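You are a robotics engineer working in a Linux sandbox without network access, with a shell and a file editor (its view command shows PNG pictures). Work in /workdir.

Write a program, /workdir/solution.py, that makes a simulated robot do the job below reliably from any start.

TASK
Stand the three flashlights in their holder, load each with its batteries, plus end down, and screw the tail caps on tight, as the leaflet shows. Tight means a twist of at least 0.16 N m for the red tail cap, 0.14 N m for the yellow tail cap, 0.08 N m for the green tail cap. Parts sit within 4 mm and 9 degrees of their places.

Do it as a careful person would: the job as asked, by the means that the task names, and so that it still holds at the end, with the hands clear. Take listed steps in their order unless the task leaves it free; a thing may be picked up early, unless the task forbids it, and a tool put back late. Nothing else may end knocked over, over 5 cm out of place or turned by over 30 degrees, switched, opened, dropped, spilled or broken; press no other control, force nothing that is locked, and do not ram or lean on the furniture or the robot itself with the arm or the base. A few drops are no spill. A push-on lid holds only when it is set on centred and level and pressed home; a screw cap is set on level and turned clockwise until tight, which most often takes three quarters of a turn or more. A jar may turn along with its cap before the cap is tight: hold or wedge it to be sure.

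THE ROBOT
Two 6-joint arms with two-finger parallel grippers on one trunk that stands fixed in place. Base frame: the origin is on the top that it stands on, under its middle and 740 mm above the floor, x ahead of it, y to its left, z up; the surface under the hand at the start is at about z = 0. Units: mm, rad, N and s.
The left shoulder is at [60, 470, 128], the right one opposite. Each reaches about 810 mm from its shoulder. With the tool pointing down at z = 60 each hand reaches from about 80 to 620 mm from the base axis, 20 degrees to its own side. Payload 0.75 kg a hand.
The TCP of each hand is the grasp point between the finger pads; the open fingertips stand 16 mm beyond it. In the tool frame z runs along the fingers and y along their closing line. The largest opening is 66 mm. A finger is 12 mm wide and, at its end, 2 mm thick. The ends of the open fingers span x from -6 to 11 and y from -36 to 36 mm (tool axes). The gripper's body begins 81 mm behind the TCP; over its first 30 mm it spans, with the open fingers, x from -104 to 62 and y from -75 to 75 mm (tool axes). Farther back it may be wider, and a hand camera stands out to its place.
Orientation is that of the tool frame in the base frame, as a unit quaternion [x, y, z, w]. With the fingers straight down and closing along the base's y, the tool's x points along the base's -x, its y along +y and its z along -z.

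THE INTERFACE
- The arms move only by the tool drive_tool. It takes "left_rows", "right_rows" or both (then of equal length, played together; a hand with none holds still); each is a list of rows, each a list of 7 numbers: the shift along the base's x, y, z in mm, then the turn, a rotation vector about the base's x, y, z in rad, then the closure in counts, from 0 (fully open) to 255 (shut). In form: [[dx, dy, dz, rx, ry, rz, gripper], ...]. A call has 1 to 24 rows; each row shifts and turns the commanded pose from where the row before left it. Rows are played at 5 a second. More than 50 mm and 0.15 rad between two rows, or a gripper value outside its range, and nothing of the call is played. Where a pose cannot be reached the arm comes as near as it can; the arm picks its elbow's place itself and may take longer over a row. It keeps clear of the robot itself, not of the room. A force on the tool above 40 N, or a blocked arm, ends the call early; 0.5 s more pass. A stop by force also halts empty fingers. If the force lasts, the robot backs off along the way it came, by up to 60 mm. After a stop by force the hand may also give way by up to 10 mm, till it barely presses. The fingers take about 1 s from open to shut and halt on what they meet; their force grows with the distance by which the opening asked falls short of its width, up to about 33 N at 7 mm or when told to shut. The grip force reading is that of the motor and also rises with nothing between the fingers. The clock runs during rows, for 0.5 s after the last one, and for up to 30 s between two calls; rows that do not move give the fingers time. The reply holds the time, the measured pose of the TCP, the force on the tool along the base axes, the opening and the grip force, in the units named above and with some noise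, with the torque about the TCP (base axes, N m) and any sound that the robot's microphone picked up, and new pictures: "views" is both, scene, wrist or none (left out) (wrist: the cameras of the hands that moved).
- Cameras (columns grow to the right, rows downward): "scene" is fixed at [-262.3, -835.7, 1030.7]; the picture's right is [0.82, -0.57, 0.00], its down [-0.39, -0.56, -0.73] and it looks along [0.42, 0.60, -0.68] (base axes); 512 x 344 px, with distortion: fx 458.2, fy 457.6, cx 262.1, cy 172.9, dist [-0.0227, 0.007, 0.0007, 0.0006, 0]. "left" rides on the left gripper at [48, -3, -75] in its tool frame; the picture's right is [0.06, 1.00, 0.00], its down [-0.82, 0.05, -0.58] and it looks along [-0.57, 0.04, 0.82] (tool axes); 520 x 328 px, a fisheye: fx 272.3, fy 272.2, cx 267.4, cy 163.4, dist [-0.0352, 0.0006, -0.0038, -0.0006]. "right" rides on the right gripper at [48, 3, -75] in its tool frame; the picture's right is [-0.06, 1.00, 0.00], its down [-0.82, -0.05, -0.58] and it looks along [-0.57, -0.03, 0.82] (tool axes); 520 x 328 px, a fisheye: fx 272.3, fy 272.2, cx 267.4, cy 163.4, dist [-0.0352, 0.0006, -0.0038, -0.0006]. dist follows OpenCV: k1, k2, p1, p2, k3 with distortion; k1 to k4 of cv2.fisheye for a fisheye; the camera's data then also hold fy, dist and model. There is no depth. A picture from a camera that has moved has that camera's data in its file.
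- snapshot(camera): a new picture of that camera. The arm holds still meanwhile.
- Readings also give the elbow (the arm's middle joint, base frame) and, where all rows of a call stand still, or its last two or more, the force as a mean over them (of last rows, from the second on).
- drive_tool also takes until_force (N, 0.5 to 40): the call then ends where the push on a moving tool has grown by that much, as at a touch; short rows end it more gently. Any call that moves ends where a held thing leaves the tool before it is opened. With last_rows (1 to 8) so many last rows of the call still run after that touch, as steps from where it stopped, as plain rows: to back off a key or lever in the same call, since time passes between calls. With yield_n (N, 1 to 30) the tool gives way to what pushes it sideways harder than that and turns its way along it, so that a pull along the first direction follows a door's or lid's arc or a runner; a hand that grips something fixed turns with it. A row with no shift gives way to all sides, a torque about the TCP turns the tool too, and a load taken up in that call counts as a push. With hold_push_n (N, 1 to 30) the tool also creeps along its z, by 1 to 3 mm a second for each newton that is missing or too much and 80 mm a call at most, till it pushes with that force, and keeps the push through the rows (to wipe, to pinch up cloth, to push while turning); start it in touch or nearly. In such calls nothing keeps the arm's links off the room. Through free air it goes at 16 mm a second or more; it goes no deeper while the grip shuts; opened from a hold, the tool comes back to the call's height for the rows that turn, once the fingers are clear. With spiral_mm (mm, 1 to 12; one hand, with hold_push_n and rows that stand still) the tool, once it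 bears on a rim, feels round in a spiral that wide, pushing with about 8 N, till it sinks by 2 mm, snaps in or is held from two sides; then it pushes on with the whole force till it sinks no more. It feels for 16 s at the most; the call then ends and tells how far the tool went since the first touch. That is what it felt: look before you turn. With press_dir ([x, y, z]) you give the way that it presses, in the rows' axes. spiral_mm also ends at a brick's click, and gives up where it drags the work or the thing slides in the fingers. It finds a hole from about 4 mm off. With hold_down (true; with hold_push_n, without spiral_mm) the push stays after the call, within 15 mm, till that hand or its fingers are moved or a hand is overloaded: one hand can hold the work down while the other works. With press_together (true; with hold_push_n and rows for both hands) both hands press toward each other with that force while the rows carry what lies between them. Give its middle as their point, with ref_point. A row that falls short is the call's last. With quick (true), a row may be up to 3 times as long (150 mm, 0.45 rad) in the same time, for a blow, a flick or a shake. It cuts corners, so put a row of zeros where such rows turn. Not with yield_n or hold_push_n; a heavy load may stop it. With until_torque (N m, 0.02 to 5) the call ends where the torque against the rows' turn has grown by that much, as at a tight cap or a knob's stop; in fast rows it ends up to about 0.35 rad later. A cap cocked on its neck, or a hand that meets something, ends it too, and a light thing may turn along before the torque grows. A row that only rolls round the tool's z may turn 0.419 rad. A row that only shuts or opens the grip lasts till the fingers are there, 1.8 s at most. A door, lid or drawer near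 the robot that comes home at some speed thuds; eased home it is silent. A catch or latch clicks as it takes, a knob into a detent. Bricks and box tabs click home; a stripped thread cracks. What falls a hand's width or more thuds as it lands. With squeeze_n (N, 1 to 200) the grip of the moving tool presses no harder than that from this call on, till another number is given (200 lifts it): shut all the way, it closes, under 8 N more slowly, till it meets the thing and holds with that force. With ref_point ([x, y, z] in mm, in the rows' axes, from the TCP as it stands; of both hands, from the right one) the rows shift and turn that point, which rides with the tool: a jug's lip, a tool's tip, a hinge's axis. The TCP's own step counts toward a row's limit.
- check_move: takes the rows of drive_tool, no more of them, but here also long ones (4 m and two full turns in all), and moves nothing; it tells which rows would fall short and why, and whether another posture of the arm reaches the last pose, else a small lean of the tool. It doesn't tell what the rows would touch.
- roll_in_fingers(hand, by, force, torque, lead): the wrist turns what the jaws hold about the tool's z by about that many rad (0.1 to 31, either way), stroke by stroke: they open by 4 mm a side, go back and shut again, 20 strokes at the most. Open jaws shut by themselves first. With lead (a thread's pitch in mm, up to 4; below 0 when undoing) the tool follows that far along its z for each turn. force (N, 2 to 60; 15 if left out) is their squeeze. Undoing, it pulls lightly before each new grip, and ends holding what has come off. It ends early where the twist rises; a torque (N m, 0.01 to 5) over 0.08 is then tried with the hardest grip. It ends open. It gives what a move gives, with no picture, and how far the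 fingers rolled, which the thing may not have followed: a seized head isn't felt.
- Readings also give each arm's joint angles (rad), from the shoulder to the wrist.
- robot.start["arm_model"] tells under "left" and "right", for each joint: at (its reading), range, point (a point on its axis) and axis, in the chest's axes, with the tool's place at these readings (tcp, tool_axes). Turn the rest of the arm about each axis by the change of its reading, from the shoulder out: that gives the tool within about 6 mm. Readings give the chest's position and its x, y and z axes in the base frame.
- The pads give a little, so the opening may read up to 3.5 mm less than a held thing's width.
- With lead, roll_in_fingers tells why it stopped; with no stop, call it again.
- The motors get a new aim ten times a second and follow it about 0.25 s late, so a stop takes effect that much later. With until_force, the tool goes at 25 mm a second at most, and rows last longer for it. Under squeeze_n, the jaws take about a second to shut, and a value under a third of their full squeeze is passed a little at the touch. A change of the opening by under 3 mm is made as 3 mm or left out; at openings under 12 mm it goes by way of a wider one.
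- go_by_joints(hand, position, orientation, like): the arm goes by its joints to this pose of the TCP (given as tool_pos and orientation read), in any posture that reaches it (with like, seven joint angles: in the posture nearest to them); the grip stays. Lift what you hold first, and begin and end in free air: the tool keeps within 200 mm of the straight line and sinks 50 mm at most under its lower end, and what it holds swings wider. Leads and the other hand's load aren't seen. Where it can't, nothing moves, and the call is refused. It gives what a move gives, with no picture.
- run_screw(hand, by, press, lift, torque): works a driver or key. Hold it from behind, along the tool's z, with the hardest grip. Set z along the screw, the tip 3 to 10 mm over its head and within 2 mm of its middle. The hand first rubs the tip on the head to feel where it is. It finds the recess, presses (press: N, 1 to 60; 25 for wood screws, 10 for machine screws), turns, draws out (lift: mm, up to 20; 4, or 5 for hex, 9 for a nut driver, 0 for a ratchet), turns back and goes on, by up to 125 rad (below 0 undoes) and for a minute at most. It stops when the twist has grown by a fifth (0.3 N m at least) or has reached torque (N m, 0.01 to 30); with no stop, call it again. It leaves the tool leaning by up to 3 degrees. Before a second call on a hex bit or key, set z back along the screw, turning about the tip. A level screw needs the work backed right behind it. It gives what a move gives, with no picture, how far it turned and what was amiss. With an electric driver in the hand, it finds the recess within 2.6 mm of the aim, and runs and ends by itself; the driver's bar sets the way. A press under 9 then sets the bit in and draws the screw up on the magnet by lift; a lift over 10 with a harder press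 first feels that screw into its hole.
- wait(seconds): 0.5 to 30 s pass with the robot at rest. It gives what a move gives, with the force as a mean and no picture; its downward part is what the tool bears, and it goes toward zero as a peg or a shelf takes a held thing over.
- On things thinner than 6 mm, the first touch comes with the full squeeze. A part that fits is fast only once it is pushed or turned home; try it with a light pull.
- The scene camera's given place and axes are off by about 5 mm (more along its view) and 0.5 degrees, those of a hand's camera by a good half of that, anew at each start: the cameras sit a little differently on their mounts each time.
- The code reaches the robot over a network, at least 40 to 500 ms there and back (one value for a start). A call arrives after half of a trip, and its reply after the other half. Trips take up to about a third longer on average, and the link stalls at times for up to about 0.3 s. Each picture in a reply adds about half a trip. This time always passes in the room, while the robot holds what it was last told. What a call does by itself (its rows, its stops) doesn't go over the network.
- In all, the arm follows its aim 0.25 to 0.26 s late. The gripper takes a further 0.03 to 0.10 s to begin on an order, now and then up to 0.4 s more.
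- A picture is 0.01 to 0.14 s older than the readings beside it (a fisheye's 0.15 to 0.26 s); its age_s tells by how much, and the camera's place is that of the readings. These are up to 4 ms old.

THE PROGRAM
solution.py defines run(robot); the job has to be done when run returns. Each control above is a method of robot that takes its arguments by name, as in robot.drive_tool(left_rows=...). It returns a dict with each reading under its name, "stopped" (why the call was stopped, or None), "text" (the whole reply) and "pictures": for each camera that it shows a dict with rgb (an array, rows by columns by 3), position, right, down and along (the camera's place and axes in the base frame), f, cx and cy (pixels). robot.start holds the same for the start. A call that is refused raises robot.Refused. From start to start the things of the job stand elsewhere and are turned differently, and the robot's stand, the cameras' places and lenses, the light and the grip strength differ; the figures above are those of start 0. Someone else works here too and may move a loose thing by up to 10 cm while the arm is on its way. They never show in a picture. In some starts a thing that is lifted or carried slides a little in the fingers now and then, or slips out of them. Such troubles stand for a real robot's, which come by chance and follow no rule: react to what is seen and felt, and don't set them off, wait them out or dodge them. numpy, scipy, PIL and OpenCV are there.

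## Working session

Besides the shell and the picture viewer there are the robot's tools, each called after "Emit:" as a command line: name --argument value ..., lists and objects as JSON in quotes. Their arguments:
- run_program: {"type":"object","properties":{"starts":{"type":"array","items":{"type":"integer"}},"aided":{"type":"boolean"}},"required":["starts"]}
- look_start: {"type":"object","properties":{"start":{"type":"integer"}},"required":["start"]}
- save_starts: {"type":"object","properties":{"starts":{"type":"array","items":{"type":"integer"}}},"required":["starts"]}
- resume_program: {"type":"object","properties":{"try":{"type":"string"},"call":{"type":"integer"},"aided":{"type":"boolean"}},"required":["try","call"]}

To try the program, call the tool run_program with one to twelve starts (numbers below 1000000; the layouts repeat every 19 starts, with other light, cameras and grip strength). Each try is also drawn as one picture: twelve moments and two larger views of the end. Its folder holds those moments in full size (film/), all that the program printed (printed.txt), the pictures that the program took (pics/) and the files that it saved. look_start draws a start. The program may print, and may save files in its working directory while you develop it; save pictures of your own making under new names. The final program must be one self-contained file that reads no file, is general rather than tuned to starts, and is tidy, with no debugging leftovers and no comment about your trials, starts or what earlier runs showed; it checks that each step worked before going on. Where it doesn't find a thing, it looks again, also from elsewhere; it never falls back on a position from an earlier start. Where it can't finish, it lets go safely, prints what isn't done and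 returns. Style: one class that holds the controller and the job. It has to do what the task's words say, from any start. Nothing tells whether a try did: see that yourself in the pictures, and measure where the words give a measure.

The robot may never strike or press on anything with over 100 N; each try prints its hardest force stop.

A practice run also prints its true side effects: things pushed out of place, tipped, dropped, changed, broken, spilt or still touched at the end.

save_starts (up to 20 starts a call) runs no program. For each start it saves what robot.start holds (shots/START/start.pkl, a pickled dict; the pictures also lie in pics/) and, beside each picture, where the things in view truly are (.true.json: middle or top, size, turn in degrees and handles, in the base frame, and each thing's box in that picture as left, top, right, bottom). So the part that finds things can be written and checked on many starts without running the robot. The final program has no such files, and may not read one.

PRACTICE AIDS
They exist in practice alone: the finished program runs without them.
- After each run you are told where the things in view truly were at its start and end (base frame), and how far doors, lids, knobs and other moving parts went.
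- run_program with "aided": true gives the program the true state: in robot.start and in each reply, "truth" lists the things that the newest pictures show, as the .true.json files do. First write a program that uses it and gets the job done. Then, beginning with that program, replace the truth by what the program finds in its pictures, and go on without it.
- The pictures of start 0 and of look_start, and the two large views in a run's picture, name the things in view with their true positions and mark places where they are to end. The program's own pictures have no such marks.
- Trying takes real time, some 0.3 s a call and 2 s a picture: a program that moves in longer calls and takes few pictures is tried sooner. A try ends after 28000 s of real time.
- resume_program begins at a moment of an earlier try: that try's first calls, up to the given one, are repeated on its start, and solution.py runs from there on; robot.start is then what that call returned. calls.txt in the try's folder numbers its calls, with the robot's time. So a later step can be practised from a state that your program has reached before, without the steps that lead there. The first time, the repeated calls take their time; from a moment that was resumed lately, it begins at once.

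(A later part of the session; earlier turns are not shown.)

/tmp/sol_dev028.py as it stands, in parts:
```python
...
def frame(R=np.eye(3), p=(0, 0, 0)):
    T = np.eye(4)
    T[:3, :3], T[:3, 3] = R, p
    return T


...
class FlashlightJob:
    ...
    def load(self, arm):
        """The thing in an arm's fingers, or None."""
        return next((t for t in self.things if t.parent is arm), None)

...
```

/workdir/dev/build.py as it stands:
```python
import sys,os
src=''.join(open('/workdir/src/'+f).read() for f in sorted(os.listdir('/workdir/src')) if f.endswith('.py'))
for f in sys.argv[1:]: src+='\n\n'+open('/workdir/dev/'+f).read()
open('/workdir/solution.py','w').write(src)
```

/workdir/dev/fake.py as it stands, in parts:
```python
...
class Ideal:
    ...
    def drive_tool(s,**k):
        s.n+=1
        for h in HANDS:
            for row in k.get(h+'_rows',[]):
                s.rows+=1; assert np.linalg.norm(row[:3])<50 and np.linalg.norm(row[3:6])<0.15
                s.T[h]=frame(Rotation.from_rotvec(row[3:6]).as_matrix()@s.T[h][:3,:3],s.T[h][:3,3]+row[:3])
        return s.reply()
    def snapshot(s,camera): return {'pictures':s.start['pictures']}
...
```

```bash
cd /workdir; ls runs/030_start204/pics | tail -24; python - <<'E'
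import cv2,glob,numpy as np
f=sorted(glob.glob('/workdir/runs/030_start204/pics/*right.png'))[-4:]
ims=[cv2.resize(cv2.imread(x),None,fx=1.6,fy=1.6,interpolation=cv2.INTER_CUBIC) for x in f]
cv2.imwrite('/workdir/v/a.png',np.vstack([np.hstack(ims[:2]),np.hstack(ims[2:])]))
E
```

```text
747_right.json
747_right.png
748_scene.json
748_scene.png
751_right.json
751_right.png
753_right.json
753_right.png
755_right.json
755_right.png
762_right.json
762_right.png
765_right.json
765_right.png
768_right.json
768_right.png
770_right.json
770_right.png
772_right.json
772_right.png
774_right.json
774_right.png
775_right.json
775_right.png
```

View /workdir/v/a.png

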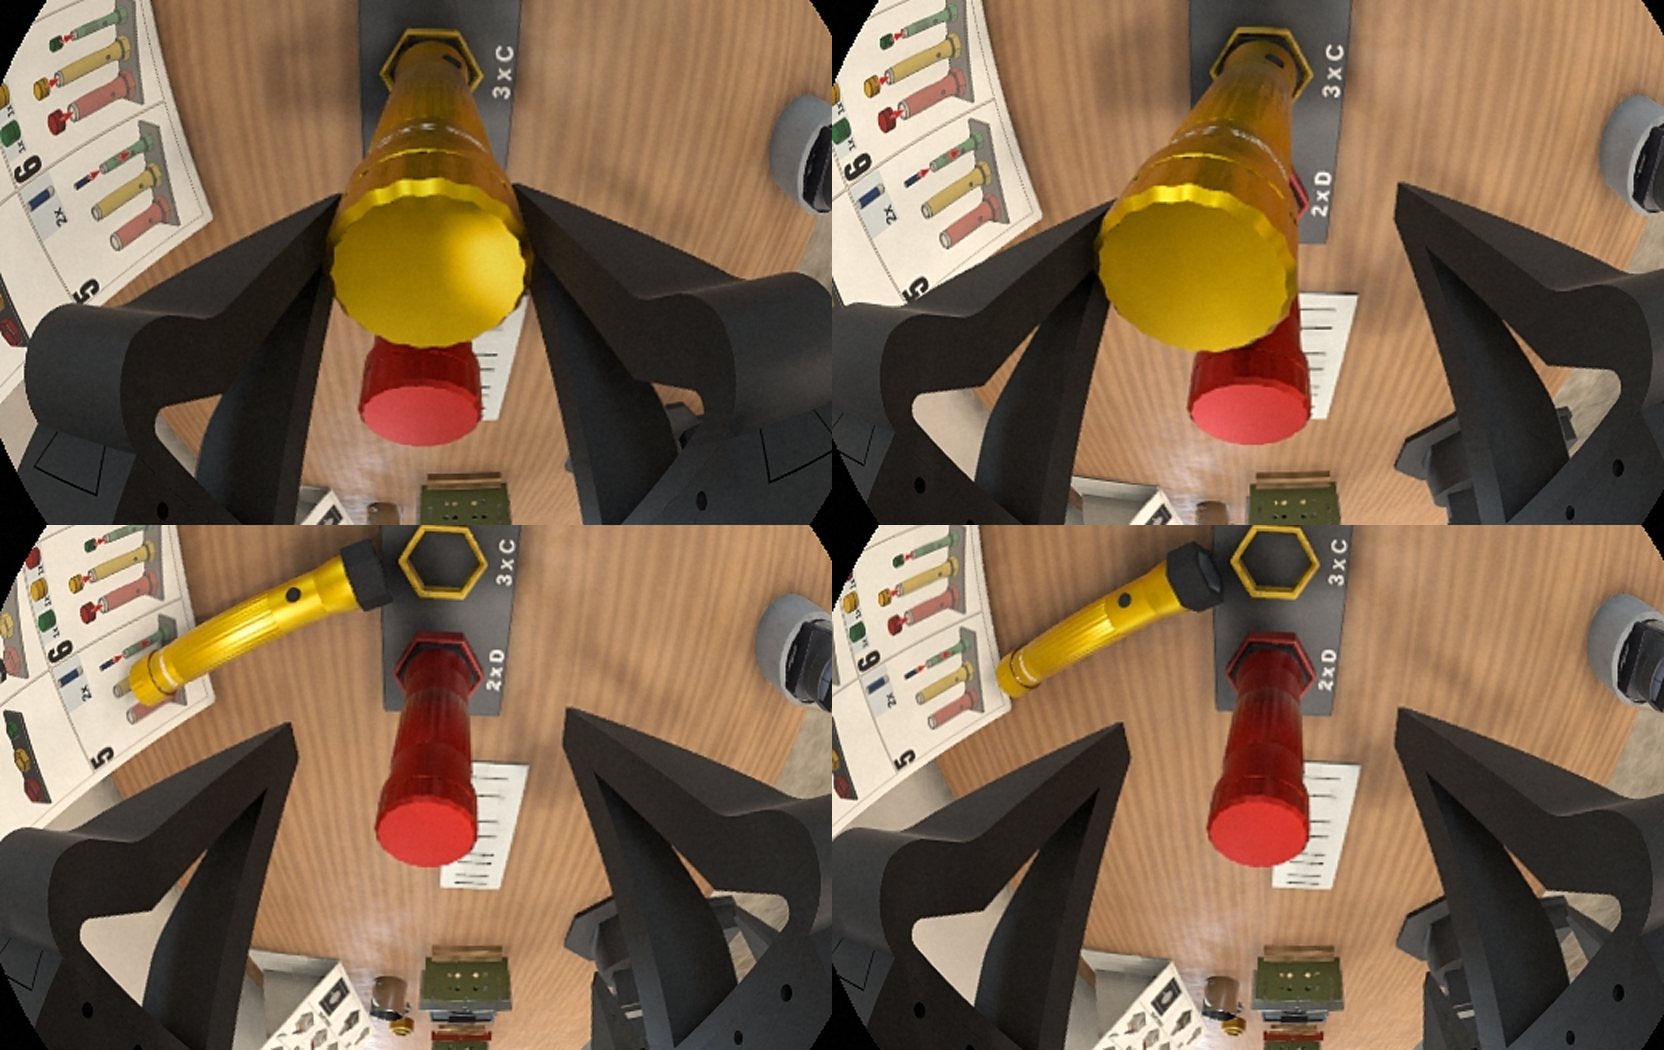

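```bash
cd /workdir; cat > solution.py <<'E'
import pickle, numpy as np, cv2
def run(robot):
    L=pickle.load(open('/workdir/runs/028_start204/log.pkl','rb'))
    def show(tag,d=None):
        r=robot.snapshot(camera='right')
        t=[(x['centre'],x['yaw'],x['tilt']) for x in r.get('truth',[]) if 'yellow' in x['name'] or 'holder' in x['name']]
        print(tag,t,d and (d['right_tool_pos'],d['right_opening'],d['right_contact_force']))
    for i in range(691,707):
        n,k,_=L[i]
        r=getattr(robot,n)(**k)
    g=L[706][1]['right_rows'][0][6]
    show('open',r)
    go=lambda rows: robot.drive_tool(right_rows=rows)
    show('wait',go([[0,0,0,0,0,0,g]]*8))
    go([[0,0,0,0,0,0,255]]*3); show('shut')
    show('open again',go([[0,0,0,0,0,0,g]]*3))
    show('roll cw',go([[0,0,0,0,0,-0.05,g]]*4))
    show('roll cw',go([[0,0,0,0,0,-0.05,g]]*4))
    show('roll ccw',go([[0,0,0,0,0,0.05,g]]*12))
    show('up',go([[0,0,2,0,0,0,g]]*4))
    show('up',go([[0,0,2,0,0,0,g]]*4))
E
```

```text
(no output)
```

Emit:
resume_program --try "028_start204" --call 690 --aided true

```text
start 204: the program ran to its end; ended at 1367 s after 33 calls; force stops 0; side effects: none; picture: runs/031_start204/film.png
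truly, at the start (base frame, mm): flashlight holder middle [335.0, -31.0, 14.0], turned -94.0 degrees; red flashlight middle [463.0, -207.0, 84.0], turned 173.0 degrees; d cell middle [308.0, 245.0, 22.0], turned -94.0 degrees; d cell middle [303.0, 186.0, 22.0], turned -94.0 degrees; yellow flashlight middle [144.0, -68.0, 98.0], turned 118.0 degrees; c cell middle [161.0, -193.0, 18.0], turned -113.0 degrees; c cell middle [141.0, -241.0, 18.0], turned -113.0 degrees; c cell middle [121.0, -288.0, 18.0], turned -113.0 degrees; green flashlight middle [218.0, 74.0, 73.0], turned -81.0 degrees; penlight cell middle [314.0, 334.0, 12.0], turned -94.0 degrees; penlight cell middle [311.0, 294.0, 12.0], turned -94.0 degrees; red tail cap middle [448.0, -95.0, 12.0], turned -85.0 degrees; yellow tail cap middle [343.0, -257.0, 12.0], turned 40.0 degrees; green tail cap middle [453.0, -370.0, 12.0], turned -171.0 degrees; battery rest middle [308.0, 254.0, 4.0], turned -94.0 degrees; battery rest middle [141.0, -240.0, 4.0], turned -113.0 degrees
truly, at the end (base frame, mm): flashlight holder middle [335.0, -31.0, 14.0], turned -94.0 degrees; red flashlight middle [345.0, 53.0, 94.0], turned -156.0 degrees; yellow flashlight middle [339.0, -36.0, 108.0], turned -34.0 degrees; green flashlight middle [333.0, -119.0, 83.0], turned -157.0 degrees; red tail cap middle [345.0, 53.0, 181.0], turned -53.0 degrees; yellow tail cap middle [339.0, -36.0, 209.0], turned 21.0 degrees; green tail cap middle [333.0, -119.0, 160.0], turned -68.0 degrees; battery rest middle [308.0, 255.0, 4.0], turned -94.0 degrees; flashlight leaflet middle [634.0, -136.0, 133.0], turned -86.0 degrees; battery rest middle [140.0, -242.0, 4.0], turned -113.0 degrees
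open [([335.0, -31.0, 14.0], -94.0, 0), ([344.0, -36.0, 110.0], -35.0, 3), ([350.0, -36.0, 211.0], 20.0, 3)] ([344.0, -36.1, 210.1], 65.0, [3.7, 7.3, -2.1])
wait [([335.0, -31.0, 14.0], -94.0, 0), ([344.0, -36.0, 110.0], -35.0, 3), ([349.0, -36.0, 211.0], 20.0, 3)] ([343.8, -36.1, 210.3], 65.0, [3.5, 5.6, -2.0])
shut [([335.0, -31.0, 14.0], -94.0, 0), ([338.0, -36.0, 109.0], -35.0, 1), ([336.0, -37.0, 210.0], 20.0, 1)] None
open again [([335.0, -31.0, 14.0], -94.0, 0), ([332.0, -36.0, 111.0], -34.0, 5), ([324.0, -36.0, 212.0], 21.0, 4)] ([343.4, -36.5, 211.7], 65.3, [1.8, 3.1, -3.1])
roll cw [([335.0, -31.0, 14.0], -94.0, 0), ([338.0, -37.0, 108.0], -34.0, 0), ([338.0, -37.0, 209.0], 21.0, 0)] ([343.3, -38.8, 220.3], 65.3, [-4.7, -7.8, -5.8])
roll cw [([335.0, -31.0, 14.0], -94.0, 0), ([339.0, -36.0, 108.0], -34.0, 0), ([339.0, -36.0, 209.0], 21.0, 0)] ([343.1, -39.0, 227.6], 65.3, [-7.7, -11.7, -5.9])
roll ccw [([335.0, -31.0, 14.0], -94.0, 0), ([339.0, -36.0, 108.0], -34.0, 0), ([339.0, -36.0, 209.0], 21.0, 0)] ([343.3, -34.9, 210.0], 65.3, [8.3, 13.7, 5.4])
up [([335.0, -31.0, 14.0], -94.0, 0), ([339.0, -36.0, 108.0], -34.0, 0), ([339.0, -36.0, 209.0], 21.0, 0)] ([343.3, -36.1, 221.7], 65.3, [-3.0, -4.2, -4.4])
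up [([335.0, -31.0, 14.0], -94.0, 0), ([339.0, -36.0, 108.0], -34.0, 0), ([339.0, -36.0, 209.0], 21.0, 0)] ([342.4, -37.4, 235.2], 65.3, [-4.5, -7.5, -5.4])
```

```bash
cd /workdir; cat > dev/x9.py <<'E'
import pickle
def run(robot):
    L=pickle.load(open('/workdir/runs/028_start204/log.pkl','rb')); hand='right'
    rd=lambda r:frame(Rotation.from_quat(r[hand+'_orientation']).as_matrix(),r[hand+'_tool_pos'])
    def show(tag,d=None):
        r=robot.snapshot(camera='right')
        t=[(x['centre'],x['yaw'],x['tilt']) for x in r.get('truth',[]) if 'yellow' in x['name']]
        print(tag,t,d and (d['right_tool_pos'],d['right_opening'],d['right_moment']))
    cmd=np.eye(4)
    for i in range(691,707):
        n,k,_=L[i]
        r=getattr(robot,n)(**k)
        for row in k.get(hand+'_rows',[]): cmd=frame(Rotation.from_rotvec(row[3:6]).as_matrix()@cmd[:3,:3],cmd[:3,3]+row[:3])
        if r['stopped']: cmd=rd(r)
    g=L[706][1]['right_rows'][0][6]; z=cmd[:3,2]
    show('open',r)
    go=lambda rows: robot.drive_tool(right_rows=[[float(x) for x in r[:6]]+[r[6]] for r in rows])
    for n in range(4): show('roll cw',go([[0,0,0,*(z*0.04),g]]*3))
    for rep in range(4):
        show('back',go([[0,0,0,*(-z*0.08),g]]*6))
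        go([[0,0,0,0,0,0,255]]*3); show('shut')
        show('open again',go([[0,0,0,0,0,0,g]]*3))
        for n in range(2): show('roll cw',go([[0,0,0,*(z*0.04),g]]*6))
E
python dev/build.py x9.py
```

```text
(no output)
```

Emit:
resume_program --try "028_start204" --call 690 --aided true

```text
start 204: the program ran to its end; ended at 1394 s after 65 calls; force stops 0; side effects: none; picture: runs/032_start204/film.png
truly, at the start (base frame, mm): flashlight holder middle [335.0, -31.0, 14.0], turned -94.0 degrees; red flashlight middle [463.0, -207.0, 84.0], turned 173.0 degrees; d cell middle [308.0, 245.0, 22.0], turned -94.0 degrees; d cell middle [303.0, 186.0, 22.0], turned -94.0 degrees; yellow flashlight middle [144.0, -68.0, 98.0], turned 118.0 degrees; c cell middle [161.0, -193.0, 18.0], turned -113.0 degrees; c cell middle [141.0, -241.0, 18.0], turned -113.0 degrees; c cell middle [121.0, -288.0, 18.0], turned -113.0 degrees; green flashlight middle [218.0, 74.0, 73.0], turned -81.0 degrees; penlight cell middle [314.0, 334.0, 12.0], turned -94.0 degrees; penlight cell middle [311.0, 294.0, 12.0], turned -94.0 degrees; red tail cap middle [448.0, -95.0, 12.0], turned -85.0 degrees; yellow tail cap middle [343.0, -257.0, 12.0], turned 40.0 degrees; green tail cap middle [453.0, -370.0, 12.0], turned -171.0 degrees; battery rest middle [308.0, 254.0, 4.0], turned -94.0 degrees; battery rest middle [141.0, -240.0, 4.0], turned -113.0 degrees
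truly, at the end (base frame, mm): flashlight holder middle [335.0, -31.0, 14.0], turned -94.0 degrees; red flashlight middle [345.0, 53.0, 94.0], turned -156.0 degrees; yellow flashlight middle [339.0, -37.0, 108.0], turned -34.0 degrees; green flashlight middle [333.0, -119.0, 83.0], turned -157.0 degrees; red tail cap middle [345.0, 53.0, 181.0], turned -53.0 degrees; yellow tail cap middle [339.0, -37.0, 209.0], turned 21.0 degrees; green tail cap middle [333.0, -119.0, 160.0], turned -68.0 degrees; battery rest middle [308.0, 255.0, 4.0], turned -94.0 degrees; flashlight leaflet middle [634.0, -136.0, 133.0], turned -86.0 degrees; battery rest middle [140.0, -242.0, 4.0], turned -113.0 degrees
.0, -36.0, 108.0], -34.0, 0), ([339.0, -36.0, 209.0], 21.0, 0)] ([345.2, -37.3, 213.1], 65.3, [0.03, -0.03, 0.01])
back [([339.0, -36.0, 108.0], -34.0, 0), ([339.0, -36.0, 209.0], 21.0, 0)] ([343.9, -36.1, 212.7], 65.3, [-0.16, 0.07, -0.07])
shut [([338.0, -36.0, 108.0], -34.0, 1), ([337.0, -36.0, 209.0], 21.0, 1)] None
open again [([339.0, -36.0, 108.0], -34.0, 0), ([339.0, -36.0, 209.0], 21.0, 0)] ([344.0, -36.2, 213.2], 65.0, [-0.04, 0.02, 0.01])
roll cw [([339.0, -36.0, 108.0], -34.0, 0), ([339.0, -36.0, 209.0], 21.0, 0)] ([344.2, -36.2, 212.4], 65.0, [-0.16, 0.09, 0.01])
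roll cw [([339.0, -36.0, 108.0], -34.0, 0), ([339.0, -36.0, 209.0], 21.0, 0)] ([344.8, -37.1, 214.8], 65.0, [0.16, -0.07, 0.04])
back [([339.0, -36.0, 108.0], -34.0, 0), ([339.0, -36.0, 209.0], 21.0, 0)] ([344.2, -35.6, 214.5], 65.0, [-0.11, 0.04, -0.02])
shut [([338.0, -37.0, 108.0], -34.0, 1), ([337.0, -38.0, 209.0], 21.0, 1)] None
open again [([339.0, -37.0, 108.0], -34.0, 0), ([339.0, -37.0, 209.0], 21.0, 0)] ([344.5, -36.8, 214.6], 65.0, [-0.13, 0.1, 0.0])
roll cw [([339.0, -37.0, 108.0], -34.0, 0), ([339.0, -37.0, 209.0], 21.0, 0)] ([344.6, -36.6, 214.7], 65.0, [-0.11, 0.12, 0.01])
roll cw [([339.0, -37.0, 108.0], -34.0, 0), ([339.0, -37.0, 209.0], 21.0, 0)] ([344.8, -37.2, 215.6], 65.0, [0.05, 0.03, 0.02])
back [([339.0, -37.0, 108.0], -34.0, 0), ([339.0, -37.0, 209.0], 21.0, 0)] ([343.4, -36.1, 214.1], 65.0, [-0.11, 0.02, -0.04])
shut [([338.0, -37.0, 108.0], -34.0, 1), ([337.0, -37.0, 209.0], 21.0, 1)] None
open again [([339.0, -37.0, 108.0], -34.0, 0), ([339.0, -37.0, 209.0], 21.0, 0)] ([344.1, -36.5, 213.2], 65.0, [-0.14, 0.09, -0.05])
roll cw [([339.0, -37.0, 108.0], -34.0, 0), ([339.0, -37.0, 209.0], 21.0, 0)] ([344.2, -37.1, 216.9], 65.0, [-0.09, 0.14, 0.0])
roll cw [([339.0, -37.0, 108.0], -34.0, 0), ([339.0, -37.0, 209.0], 21.0, 0)] ([344.5, -37.8, 216.3], 65.0, [0.13, -0.02, 0.03])
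back [([339.0, -37.0, 108.0], -34.0, 0), ([339.0, -37.0, 209.0], 21.0, 0)] ([343.8, -36.2, 216.5], 65.0, [-0.18, 0.07, -0.05])
shut [([338.0, -37.0, 108.0], -34.0, 1), ([337.0, -37.0, 209.0], 21.0, 1)] None
open again [([339.0, -37.0, 108.0], -34.0, 0), ([339.0, -37.0, 209.0], 21.0, 0)] ([343.8, -36.6, 216.5], 65.0, [-0.09, 0.08, -0.05])
roll cw [([339.0, -37.0, 108.0], -34.0, 0), ([339.0, -37.0, 209.0], 21.0, 0)] ([343.8, -37.4, 217.1], 65.0, [0.14, -0.03, 0.05])
roll cw [([339.0, -37.0, 108.0], -34.0, 0), ([339.0, -37.0, 209.0], 21.0, 0)] ([344.9, -37.4, 217.7], 65.0, [0.15, 0.01, 0.02])
```

```bash
cd /workdir; head -9 runs/032_start204/printed.txt | cut -c1-170
```

```text
open [([344.0, -37.0, 111.0], -35.0, 3), ([349.0, -38.0, 211.0], 20.0, 3)] ([343.9, -37.1, 210.9], 65.0, [-0.05, 0.11, -0.04])
roll cw [([339.0, -36.0, 108.0], -34.0, 0), ([339.0, -36.0, 209.0], 21.0, 0)] ([345.5, -36.0, 210.5], 65.3, [0.2, -0.04, 0.03])
roll cw [([339.0, -36.0, 108.0], -34.0, 0), ([339.0, -36.0, 209.0], 21.0, 0)] ([345.0, -36.4, 211.3], 65.3, [0.03, 0.01, -0.01])
roll cw [([339.0, -36.0, 108.0], -34.0, 0), ([339.0, -36.0, 209.0], 21.0, 0)] ([344.8, -37.1, 213.5], 65.3, [0.08, -0.02, 0.04])
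roll cw [([339.0, -36.0, 108.0], -34.0, 0), ([339.0, -36.0, 209.0], 21.0, 0)] ([345.2, -37.3, 213.1], 65.3, [0.03, -0.03, 0.01])
back [([339.0, -36.0, 108.0], -34.0, 0), ([339.0, -36.0, 209.0], 21.0, 0)] ([343.9, -36.1, 212.7], 65.3, [-0.16, 0.07, -0.07])
shut [([338.0, -36.0, 108.0], -34.0, 1), ([337.0, -36.0, 209.0], 21.0, 1)] None
open again [([339.0, -36.0, 108.0], -34.0, 0), ([339.0, -36.0, 209.0], 21.0, 0)] ([344.0, -36.2, 213.2], 65.0, [-0.04, 0.02, 0.01])
roll cw [([339.0, -36.0, 108.0], -34.0, 0), ([339.0, -36.0, 209.0], 21.0, 0)] ([344.2, -36.2, 212.4], 65.0, [-0.16, 0.09, 0.01])
```

```bash
cd /workdir; for s in $(seq 200 211); do grep -h "TRUE tight" runs/028_start$s/notes.txt | python -c "
import sys
for l in sys.stdin:
    a=l.split(); tw=l.split('TW')[1].split(); print($s,a[2],a[3],'op',l.split('op')[1].split()[0],' '.join(x.split('/')[2] for x in tw))"; done; grep -h FULL runs/028_start*/notes.txt | cut -c1-90
```

```text
200 True 18.90 op 28.4 0.04 0.05 0.03 0.11 0.22 0.20 0.15
200 True 18.98 op 47.2 0.04 0.05 0.20 0.51 0.47 0.47
200 True 18.83 op 39.6 0.04 0.09 0.29 0.26 0.25
201 True 18.98 op 28.6 0.03 0.07 0.16 0.13 0.17 0.19 0.15 0.14 0.23 0.23 0.25
201 True 18.91 op 47.0 0.02 0.17 0.18 0.25 0.32 0.31 0.28
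201 True 19.29 op 39.7 0.02 0.04 0.02 0.02 0.19 0.24 0.26 0.25
202 True 18.98 op 27.8 0.03 0.00 0.21 0.22 0.21
202 True 18.78 op 47.7 0.08 0.16 0.30 0.34 0.33
202 True 19.02 op 39.6 0.03 0.14 0.49 0.50 0.46
203 True 18.77 op 28.1 0.05 0.07 0.12 0.15 0.12 0.22 0.18 0.15
203 True 19.01 op 47.2 0.01 0.07 0.19 0.51 0.45 0.47
203 True 19.20 op 39.4 0.04 0.04 0.11 0.35 0.35 0.34
204 True 18.86 op 28.1 0.02 0.11 0.14 0.16 0.23 0.17 0.20
204 True 18.82 op 47.6 0.09 0.13 0.11 0.31 0.31 0.33
204 True 18.99 op 39.0 0.00 0.07 0.11 0.40 0.38 0.38
205 False 18.90 op 28.5 0.05 0.09 0.08 0.17 0.14 0.10
205 True 19.10 op 28.5 0.02 -0.00 0.03 0.14 0.23 0.25 0.22
205 True 20.63 op 47.5 0.04 0.12 0.26 0.31 0.25
205 True 18.85 op 39.9 0.04 0.08 0.16 0.24 0.27 0.22
206 True 18.83 op 28.1 0.03 0.07 0.16 0.18 0.17 0.15
206 True 18.74 op 47.3 0.01 0.01 0.17 0.34 0.35 0.35
206 True 18.93 op 39.5 0.04 0.29 0.31 0.29
207 True 19.03 op 28.2 0.01 0.18 0.19 0.20
207 True 18.84 op 47.4 0.05 0.06 0.04 0.03 0.16 0.27 0.32 0.29 0.32
207 True 19.02 op 39.9 0.06 0.07 0.16 0.33 0.34 0.35
208 True 19.07 op 28.1 0.01 -0.00 0.16 0.15 0.14
208 True 18.83 op 47.3 0.12 0.24 0.26 0.28 0.33 0.34
208 True 20.25 op 39.4 0.10 0.12 0.26 0.22 0.23 0.27 0.25 0.22
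209 True 19.04 op 28.3 0.04 -0.01 0.01 0.19 0.20 0.23
209 False 19.78 op 47.2 0.05 0.09 0.30 0.28 0.24
209 True 20.11 op 47.5 -0.00 0.02 0.04 0.01 0.17 0.27 0.42 0.45 0.40
209 False 18.84 op 39.9 0.02 0.09 0.26 0.27 0.20
209 True 19.29 op 39.5 0.04 0.21 0.38 0.38 0.38
210 True 18.86 op 28.3 0.02 0.05 0.16 0.17 0.18 0.17
210 True 18.73 op 46.8 0.02 0.15 0.29 0.27 0.31 0.27 0.27 0.36 0.30 0.31
210 True 19.05 op 39.5 -0.01 0.13 0.25 0.30 0.29 0.27
211 True 19.06 op 28.3 -0.02 0.11 0.13 0.15 0.15 0.18 0.14 0.17 0.15 0.17 0.19 0.15 0.17 0.17 0.18 0.16
211 True 19.08 op 40.3 0.03 0.12 0.25 0.30 0.25
FULL green flashlight 0.06 [63.2 60.  57.5] cos -0.68
FULL green flashlight 1.00 [181.2 171.2 157.1] cos -0.62
FULL red flashlight 1.00 [165.5 151.7 134.9] cos -0.66
FULL yellow flashlight 1.00 [201.2 197.4 188.8] cos -0.69
FULL green flashlight 1.00 [226.  221.9 211.3] cos -0.69
FULL red flashlight 1.00 [138.7 128.4 111.6] cos -0.70
FULL yellow flashlight 1.00 [187.3 196.9 196.8] cos -0.49
FULL green flashlight 1.00 [264.6 255.8 235.8] cos -0.71
FULL red flashlight 1.00 [109.8 101.5  88. ] cos -0.70
FULL yellow flashlight 1.00 [243.3 234.2 214.3] cos -0.72
FULL green flashlight 1.00 [152.2 140.9 126.4] cos -0.70
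FULL red flashlight 1.00 [113.7 103.3  87.5] cos -0.70
FULL yellow flashlight 1.00 [147.  139.5 127.7] cos -0.70
FULL green flashlight 1.00 [134.  125.8 113.4] cos -0.69
FULL red flashlight 1.00 [133.8 120.9 100.1] cos -0.71
FULL yellow flashlight 1.00 [144.8 129.2 106.2] cos -0.69
FULL green flashlight 0.36 [78.2 74.3 67.7] cos -0.69
FULL red flashlight 0.62 [90.1 91.  87.2] cos -0.69
FULL yellow flashlight 1.00 [183.3 176.6 162.3] cos -0.70
FULL green flashlight 0.45 [82.7 76.8 68. ] cos -0.69
FULL red flashlight 1.00 [176.3 188.7 192.4] cos -0.70
FULL yellow flashlight 1.00 [169.2 171.2 168.5] cos -0.70
FULL green flashlight 1.00 [161.3 164.1 161. ] cos -0.71
FULL red flashlight 1.00 [171.8 180.2 180.8] cos -0.70
FULL yellow flashlight 1.00 [136.  150.3 157.3] cos -0.69
FULL green flashlight 1.00 [128.  121.  111.8] cos -0.69
FULL red flashlight 1.00 [192.  202.4 202.5] cos -0.69
FULL yellow flashlight 0.00 [54.  52.3 48.2] cos -0.69
FULL yellow flashlight 1.00 [217.3 219.4 219.4] cos -0.69
FULL green flashlight 1.00 [118.2 110.5 100.5] cos -0.71
FULL red flashlight 1.00 [157.8 158.4 154.1] cos -0.70
FULL yellow flashlight 1.00 [204.6 201.  192.4] cos -0.71
FULL green flashlight 1.00 [255.1 247.  235.3] cos -0.70
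FULL red flashlight 1.00 [157.9 162.  159.9] cos -0.69
FULL yellow flashlight 1.00 [117.6 117.1 109.8] cos -0.49
FULL green flashlight 1.00 [130.9 130.8 124.3] cos -0.52
FULL yellow flashlight 1.00 [140.6 139.1 131.5] cos -0.71
```

```bash
cd /workdir; sed -n '/^def end_pixels/,$p' src/d_vis.py; for s in 201 202 203 206 209; do echo == $s; grep -B4 "does not go in" runs/028_start$s/notes.txt | cut -d'#' -f1 | cut -c1-170; done
```

```text
def end_pixels(view, T, height, radius):
    """Points (x, y, 1) all over a unit disc, and their pixels on a disc across a thing's axis."""
    grid = shift_grid(20) / 20
    disc = np.column_stack([grid, np.ones(len(grid))])[np.hypot(*grid.T) <= 1]
    return disc, project(view.lens, apply(T, disc * [radius, radius, height]))


def is_reversed(view, cap, T):
    """Whether a cap shows the camera its other end than expected: the closed end is plain, the open one holds a spring."""
    top = inverse(T)[2, 3] > CAP_HEIGHT / 2
    disc, uv = end_pixels(view, T, top * CAP_HEIGHT, 0.72 * cap.radius)
    shade = np.log(sample(view.rgb, uv) + 30)
    return ((shade - disc @ np.linalg.lstsq(disc, shade, rcond=None)[0]).std() > 0.09) == top


def is_full(view, light, T):
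    """Whether the bright end of a cell fills a flashlight's mouth, which is dark otherwise."""
    return np.median(sample(view.like[PALE], end_pixels(view, T, light.length - 1, 0.5 * light.kit.bore)[1])) > 0.3


def detect(view, camera, thing, others, fallen):
    """Poses (score, pose in the base frame) where a picture shows such a thing; others are known bodies."""
    mask = (view.like[thing.colour] > 0.5) & (view.clear > 0.99)
    pixels = np.argwhere(mask)[:, ::-1].astype(float)
    _, material, _ = cast(others, unproject(view.lens, pixels))
    mask[mask] = material != thing.colour
    mask = cv2.morphologyEx(mask.astype(np.uint8), cv2.MORPH_CLOSE, np.ones((3, 3), np.uint8))
    count, labels, stats, centres = cv2.connectedComponentsWithStats(mask)
    found, poses, into = [], stances(thing, fallen), inverse(camera)

    def under(pixel, pose):
        """The pose moved over the table so that the thing's anchor is seen at that pixel."""
        ray, anchor = camera[:3, :3] @ unproject(view.lens, pixel), apply(pose, thing.anchor)
        return shift(*(camera[:3, 3] + ray * (anchor[2] - camera[2, 3]) / min(ray[2], -0.05) - anchor)) @ pose

    def polarity(stance, T):
        lying_cell = thing.kind == "cell" and abs(stance[2, 2]) < 0.5
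        return ramp(plus_sign(view, thing, T, stance[2, :3]), -0.1, 0.2) if lying_cell else 1

    for blob in range(1, count):
        anchor = apply(under(centres[blob], poses[0]), thing.anchor)
        scale = view.lens.f[0] / np.linalg.norm(anchor - camera[:3, 3])
        if not 0.25 < stats[blob, 4] / (thing.area * scale**2) < 5 or stats[blob, 4] < 25 or scale < 0.38:
            continue
        shifts, tries = shift_grid(min(4 + 0.3 * stats[blob, 2:4].max(), 30)), []
        for pose in poses:
            edge = contour(view, thing, into @ under(centres[blob], pose))
            if len(edge.uv) >= 20:
                score = match(view, edge, shifts)
                pose = under(centres[blob] + shifts[np.argmax(score)], pose)
                tries.append((score.max() * polarity(pose, into @ pose), pose))
        rays = unproject(view.lens, np.argwhere(labels == blob)[:, ::-1].astype(float))
        for score, pose in sorted(tries, key=lambda t: -t[0])[:3]:
            result = score > 0.2 and fit(view, lambda T: contour(view, thing, T, others), into @ pose,
                                         spread_on_table(thing, pose, 2 / scale, 0.15, 3, 0.02))
            if result and result.edge.share > 0.7:
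                share = colour_share(view, thing, result.pose, others) or 0
                covered = (cast([(thing, result.pose)], rays)[1] == thing.colour).mean()
                score = result.support * ramp(share, 0.2, 0.7) * ramp(covered, 0.75, 0.96) * polarity(pose, result.pose)
                if score > 0.35:
                    found.append((score + 0.05 * min(scale, 1), camera @ result.pose))
    return found
== 201
 63 c211 l tip [-0.9 -0.2 15.5] sd [0.5 0.2 0.2] lean [ 0. -0.8] gl0.91/5 A10.85/0 < g1.0,-1.3  
 64 c212 r tip [-0.8 -0.2 15.5] sd [0.3 0.2 0.2] lean [-0. -0.9] gl0.86/0 A10.82/0 <  
 65 c216 l tip [0.7 0. 4.3] sd [0.4 0.2 0.2] lean [ 0.2 -0.3] gl0.75/1 A10.87/0 < g0.3,-3.4 t0.7,-3.1 t0.8,-1.6  
 66 c217 r tip [0.7 0.1 4.3] sd [0.3 0.2 0.2] lean [ 0.1 -0.3] gl0.85/0 A10.81/0 <  
MISHAP the AA cell 1 does not go in
--
 127 c368 r tip [-0.2 -0.5 6. ] sd [0.4 0.2 0.2] lean [0.2 0.2] yl0.70/5 C10.87/0 < g0.2,0.0  
 128 c369 l tip [-0.1 -0.5 5.9] sd [0.3 0.2 0.2] lean [0.3 0.1] yl0.59/0 yl+0.60/0 C10.67/1 <  
 129 c372 r tip [ -9.6 0.1 -17.2] sd [1. 0.5 0.2] lean [0. 0.] yl0.46/7 yl+0.67/4 C10.82/0 < g0.7,0.9 g0.5,0.7  
 130 c373 l tip [ -9.6 0.1 -17.2] sd [1. 0.5 0.2] lean [0. 0.] yl0.51/52 yl+0.48/3 C10.23/2 C1+0.53/7 <  
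MISHAP the C cell 1 does not go in
== 202
 85 c265 l tip [0.1 0.5 7.1] sd [0.4 0.4 0.6] lean [ 0.7 -0.4] gl0.00/0 gl+0.50/15 A20.82/0 < g0.6,1.1  
 86 c266 r tip [0.1 0.5 6.7] sd [0.3 0.4 0.4] lean [ 0.7 -0.5] gl0.86/0 A20.98/0 <  
 87 c269 l tip [ 0.2 1.1 -17.5] sd [0.4 0.2 0.2] lean [ 0.2 -0.6] gl0.63/1 gl+0.61/0 A20.71/0 < g0.9,-1.2 g1.3,-1.3  
 88 c270 r tip [ -3.8 2.4 -17.1] sd [1.3 0.5 0.4] lean [ 4.6 -2.5] gl0.76/0 A20.45/0 A2+0.68/3 <  
MISHAP the AA cell 2 does not go in
== 203
 60 c191 l tip [ 0.7 -0.1 4.8] sd [0.4 0.2 0.2] lean [ 0.1 -0.3] gl0.83/6 A10.89/0 < g0.8,-0.7  
 61 c192 r tip [0.7 0. 4.8] sd [0.3 0.2 0.2] lean [ 0.1 -0.4] gl0.85/0 A10.84/0 <  
 62 c195 l tip [ -0.8 -0.1 -17.1] sd [0.4 0.2 0.2] lean [ 0.3 -0.2] gl0.72/0 A10.87/1 < g0.3,0.8 g0.9,-0.2  
 63 c196 r tip [ -0.2 8.7 -16.2] sd [1.5 0.5 0.5] lean [ -0.5 -10.7] gl0.71/0 A10.53/0 A1+0.77/4 <  
MISHAP the AA cell 1 does not go in
== 206
 30 c115 r tip [-0.4 -0. 24.8] sd [0.4 0.5 0.7] lean [ 0.1 -0.1] hh0.85/1 rl0.69/1 < g0.4,0.2  
 31 c116 l tip [-0.3 -0. 24.2] sd [0.3 0.5 0.4] lean [ 0. -0.2] hh0.67/0 rl0.73/2 <  
 32 c120 r tip [-0.1 2.1 11.5] sd [0.4 0.5 0.7] lean [-0.3 -1.2] hh0.85/1 rl0.55/23 rl+0.60/3 < g0.1,4.7 g2.1,2.4 g2.8,12.7  
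 33 c121 l tip [-0.2 1.8 11. ] sd [0.3 0.4 0.4] lean [-0.2 -1. ] hh0.72/0 rl0.83/1 <  
MISHAP the red flashlight does not go in
--
 73 c217 r tip [-0.1 0.1 5.6] sd [0.5 0.2 0.2] lean [-0.3 1.4] gl0.83/1 A10.91/1 <  
 74 c220 l tip [ -0.2 0.3 -21.3] sd [0.5 0.2 0.2] lean [ 0.2 -0.2] gl0.56/2 gl+0.64/1 < g0.7,2.0 g0.4,-3.1  
 75 c221 r tip [ -0.2 0.3 -21.3] sd [0.5 0.2 0.2] lean [ 0.2 -0.2] gl0.84/0 <  
REFIT AA cell 1 True
MISHAP the AA cell 1 does not go in
== 209
 80 c251 l tip [0.7 0.4 6.3] sd [0.5 0.6 1. ] lean [ 0.2 -0.5] gl0.00/0 gl+0.00/0 A20.81/0 < t0.6,-4.9 t1.3,1.4 t0.9,-3.4 t0.8,-2.0 t0.8,0.3  
 81 c252 r tip [1. 0.3 6.1] sd [0.4 0.6 0.4] lean [ 0.1 -0.5] gl0.60/1 gl+0.60/0 A20.89/0 <  
 82 c254 l tip [0.2 0.1 8.7] sd [0.4 0.6 0.5] lean [-0.1 -0.4] gl0.00/0 gl+0.00/0 A20.82/0 < t0.3,2.7  
 83 c255 r tip [0.4 0. 8.6] sd [0.3 0.6 0.3] lean [-0.1 -0.4] gl0.58/1 gl+0.63/0 A20.83/0 <  
MISHAP the AA cell 2 does not go in
```

```bash
cd /workdir; python - <<'E'
import cv2,numpy as np
L=[(201,129),(201,130),(202,87),(202,88),(203,63),(206,75),(206,32),(206,33),(209,83)]
ims=[cv2.resize(cv2.imread(f'runs/028_start{s}/o{n:03d}.jpg'),None,fx=.62,fy=.62,interpolation=cv2.INTER_AREA) for s,n in L]
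cv2.imwrite('v/a.png',np.vstack([np.hstack(ims[i:i+3]) for i in (0,3,6)]))
E
python dev/calls.py 028_start201 left 212 226 | cut -c1-200;  python dev/calls.py 028_start209 left 248 262 | cut -c1-200; grep -A7 "does not go in" runs/028_start20[16]/notes.txt | cut -d'#' -f1 | cut -c22-170
```

```text
213 6 [281.1 -70.1 200.3] q -1515 794 900 1273 1544 -1665 | lag 3 -54 12 9 -6 -10 | 2 5 27 | F 1 -15 -1 M 5 -2 16 op 12.7  
214 5 [282.  -70.  200.6] q -1514 793 901 1275 1542 -1668 | lag 2 -59 11 13 -4 -10 | 1 6 31 | F 0 -13 -2 M 3 6 13 op 12.7  
215 5 [282.1 -69.9 202.1] q -1514 790 901 1275 1541 -1667 | lag 0 -62 13 13 -3 -11 | 0 6 33 | F 1 -9 -2 M -4 4 -5 op 12.7  
218 9 [282.2 -69.2 193.7] q -1514 790 931 1278 1530 -1703 | lag -2 -18 11 10 -6 -11 | -1 1 8 | F 0 0 1 M 5 -5 15 op 12.7  
219 6 [281.2 -69.5 192.4] q -1516 789 939 1279 1527 -1717 | lag -2 -10 9 10 -3 -8 | 0 0 5 | F 0 1 2 M 5 -6 15 op 12.7  
220 2 [281.2 -69.5 192.3] q -1516 788 940 1279 1526 -1720 | lag 1 -44 5 11 -3 -7 | 1 3 25 | F 0 -6 -1 M 2 8 1 op 12.7  
221 10 [281.4 -69.8 240.2] q -1516 765 825 1280 1562 -1593 | lag 1 -59 0 6 4 -7 | 0 9 33 | F 1 0 -4 M -5 -6 -17 op 12.7  
223 5 [281.9 -68.  246. ] q -1514 769 793 1274 1582 -1565 | lag 1 -18 11 6 -3 -7 | 1 3 8 | F 0 15 -2 M -6 -6 -14 op 12.7  
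226 10 [281.9 -67.2 213.3] q -1514 771 899 1274 1548 -1651 | lag -2 -11 9 7 -5 -9 | -1 0 4 | F 0 3 1 M 11 1 8 op 12.7  
248 5 [ 304.8 -162.   192.5] q -1478 1021 566 1381 1236 -1558 | lag 0 -48 -9 5 -1 -1 | 0 4 35 | F 1 -18 0 M 5 -3 16 op 12.6  
249 5 [ 304.7 -160.7  193.8] q -1479 1014 580 1390 1238 -1566 | lag -1 -43 -23 9 6 6 | -1 4 38 | F 1 -3 -2 M -5 7 -20 op 12.6  
250 5 [ 304.6 -160.5  195.9] q -1479 1011 583 1398 1238 -1574 | lag -2 -41 -27 7 6 11 | -1 3 37 | F 2 -14 -2 M -5 8 -7 op 12.6  
253 5 [ 303.8 -160.7  198.5] q -1480 1007 584 1400 1237 -1572 | lag -3 -37 -28 5 7 12 | -1 3 35 | F 1 -12 -2 M -6 9 -13 op 12.6  
256 10 [ 302.2 -160.6  184.7] q -1484 1025 596 1413 1246 -1604 | lag 0 -8 -22 4 2 8 | 0 0 14 | F -1 18 -1 M -5 8 -22 op 12.6  
257 6 [ 302.6 -161.2  184.4] q -1484 1030 588 1412 1245 -1603 | lag 3 -7 -20 3 -4 3 | 2 0 13 | F -2 17 -2 M -1 -4 7 op 12.6  
258 2 [ 301.5 -162.   190.9] q -1486 1027 576 1413 1245 -1596 | lag 0 -23 -22 5 5 5 | 0 2 24 | F 0 11 -3 M -6 -3 -22 op 12.6  
259 8 [ 301.5 -161.7  228.6] q -1486 1040 430 1378 1270 -1477 | lag 1 -19 2 5 -2 -5 | 0 2 13 | F -1 15 -2 M -6 -5 -18 op 12.6  
261 5 [ 303.5 -158.4  215.2] q -1482 1019 500 1370 1269 -1495 | lag 2 -40 -23 3 1 9 | 1 5 35 | F 2 -18 0 M -1 -5 10 op 12.6  
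es.txt:MISHAP the AA cell 1 does not go in
es.txt-LINE AA cell 1
es.txt- 67 c224 l tip [ 0.3 0.5 48.1] sd [0.8 0.8 0.7] lean [0. 0.7] A10.80/0 < g1.1,4.9 g0.0,3.6 rlx g0.8,2.6 rlx w1,243,0.18  
es.txt- 68 c225 r tip [ 0.6 0.2 48. ] sd [0.4 0.7 0.4] lean [-0. 0.6] gl0.87/1 A10.85/0 <  
es.txt- 69 c227 l tip [ 0.7 1.9 15.6] sd [0.5 0.2 0.2] lean [ 0.1 -0.2] gl0.78/2 A10.86/0 < g2.1,-0.8  
es.txt- 70 c228 r tip [ 0.5 1.8 15.6] sd [0.4 0.2 0.2] lean [ 0.1 -0.2] gl0.84/0 A10.86/1 <  
es.txt- 71 c230 l tip [0.2 0.1 6.4] sd [0.4 0.2 0.2] lean [ 0. -0.1] gl0.77/1 A10.84/0 < g0.3,0.3  
es.txt- 72 c231 r tip [0.2 0.1 6.4] sd [0.3 0.2 0.2] lean [ 0. -0.1] gl0.79/0 A10.75/0 <  

es.txt:MISHAP the C cell 1 does not go in
es.txt-LINE C cell 1
es.txt- 131 c378 r tip [-0. -0.8 44.1] sd [0.9 1.1 1.2] lean [-0. 0.1] C10.81/0 < rlx rlx g0.6,-6.4 w1,248,0.07  
es.txt- 132 c379 l tip [ 0.3 -1. 45.1] sd [0.5 1. 0.4] lean [-0. -0.1] yl0.61/0 yl+0.62/0 C10.49/1 C1+0.53/0 <  
es.txt- 133 c381 r tip [ 0.4 -0.1 18.3] sd [0.5 0.3 0.3] lean [ 0.2 -0.5] yl0.67/4 C10.84/0 < g0.9,3.9  
es.txt- 134 c382 l tip [ 0.3 -0.1 18.4] sd [0.4 0.3 0.2] lean [ 0.3 -0.5] yl0.64/0 yl+0.64/0 C10.66/0 <  
es.txt- 135 c384 r tip [0.6 1.2 8.5] sd [0.4 0.2 0.2] lean [ 0.1 -0.8] yl0.75/9 C10.85/0 < g0.5,1.1  
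es.txt- 136 c385 l tip [0.6 1.2 8.3] sd [0.3 0.2 0.2] lean [ 0.2 -0.8] yl0.67/0 C10.71/1 <  

es.txt:MISHAP the red flashlight does not go in
es.txt-LINE red flashlight
es.txt- 34 c127 r tip [-0.8 -0.1 50.3] sd [0.4 0.5 0.7] lean [0.1 0.1] hh0.83/1 rl0.67/14 < rlx rlx g0.2,5.0 w1,301,0.01  
es.txt- 35 c128 l tip [-1.3 -0.4 50.5] sd [0.4 0.4 0.4] lean [0.3 0.2] hh0.80/1 rl0.88/4 <  
es.txt- 36 c130 r tip [-0. -1.6 29.5] sd [0.4 0.4 0.6] lean [0.5 1.2] hh0.84/1 rl0.66/9 < g1.6,-4.9  
es.txt- 37 c131 l tip [-0.5 -1.7 30. ] sd [0.3 0.4 0.4] lean [0.6 1.1] hh0.63/1 hh+0.63/1 rl0.73/3 <  
es.txt- 38 c134 r tip [ 0.4 -0.1 25.1] sd [0.4 0.4 0.6] lean [0.1 0.2] hh0.85/1 rl0.65/7 rl+0.66/1 < g2.3,-0.2 t0.5,1.2  
es.txt- 39 c135 l tip [ 0.1 -0.2 25.6] sd [0.3 0.4 0.4] lean [0.2 0.2] hh0.55/1 hh+0.58/0 rl0.79/2 <  

es.txt:MISHAP the AA cell 1 does not go in
es.txt-LINE AA cell 1
es.txt- 76 c228 l tip [-1.2 -1.9 31.2] sd [2.3 1. 0.5] lean [-2.5 0.1] A10.00/0 A1+0.86/6 < rlx g0.5,-1.5 rlx w1,242,0.03  
es.txt- 77 c229 r tip [-4.8 -3.8 31.2] sd [0.5 0.9 0.3] lean [-2.6 -0. ] gl0.51/1 gl+0.52/1 A10.68/4 <  
es.txt- 78 c231 l tip [-1.1 0.1 15.5] sd [0.6 0.8 0.4] lean [-0.5 -0.1] gl0.00/0 A10.83/0 < g1.1,-0.5  
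es.txt- 79 c232 r tip [-1.1 0.1 15.4] sd [0.5 0.8 0.3] lean [-0.7 -0.3] gl0.46/0 gl+0.47/1 A10.75/0 <  
es.txt-REFIT green flashlight False
es.txt-REFIT green flashlight False
```

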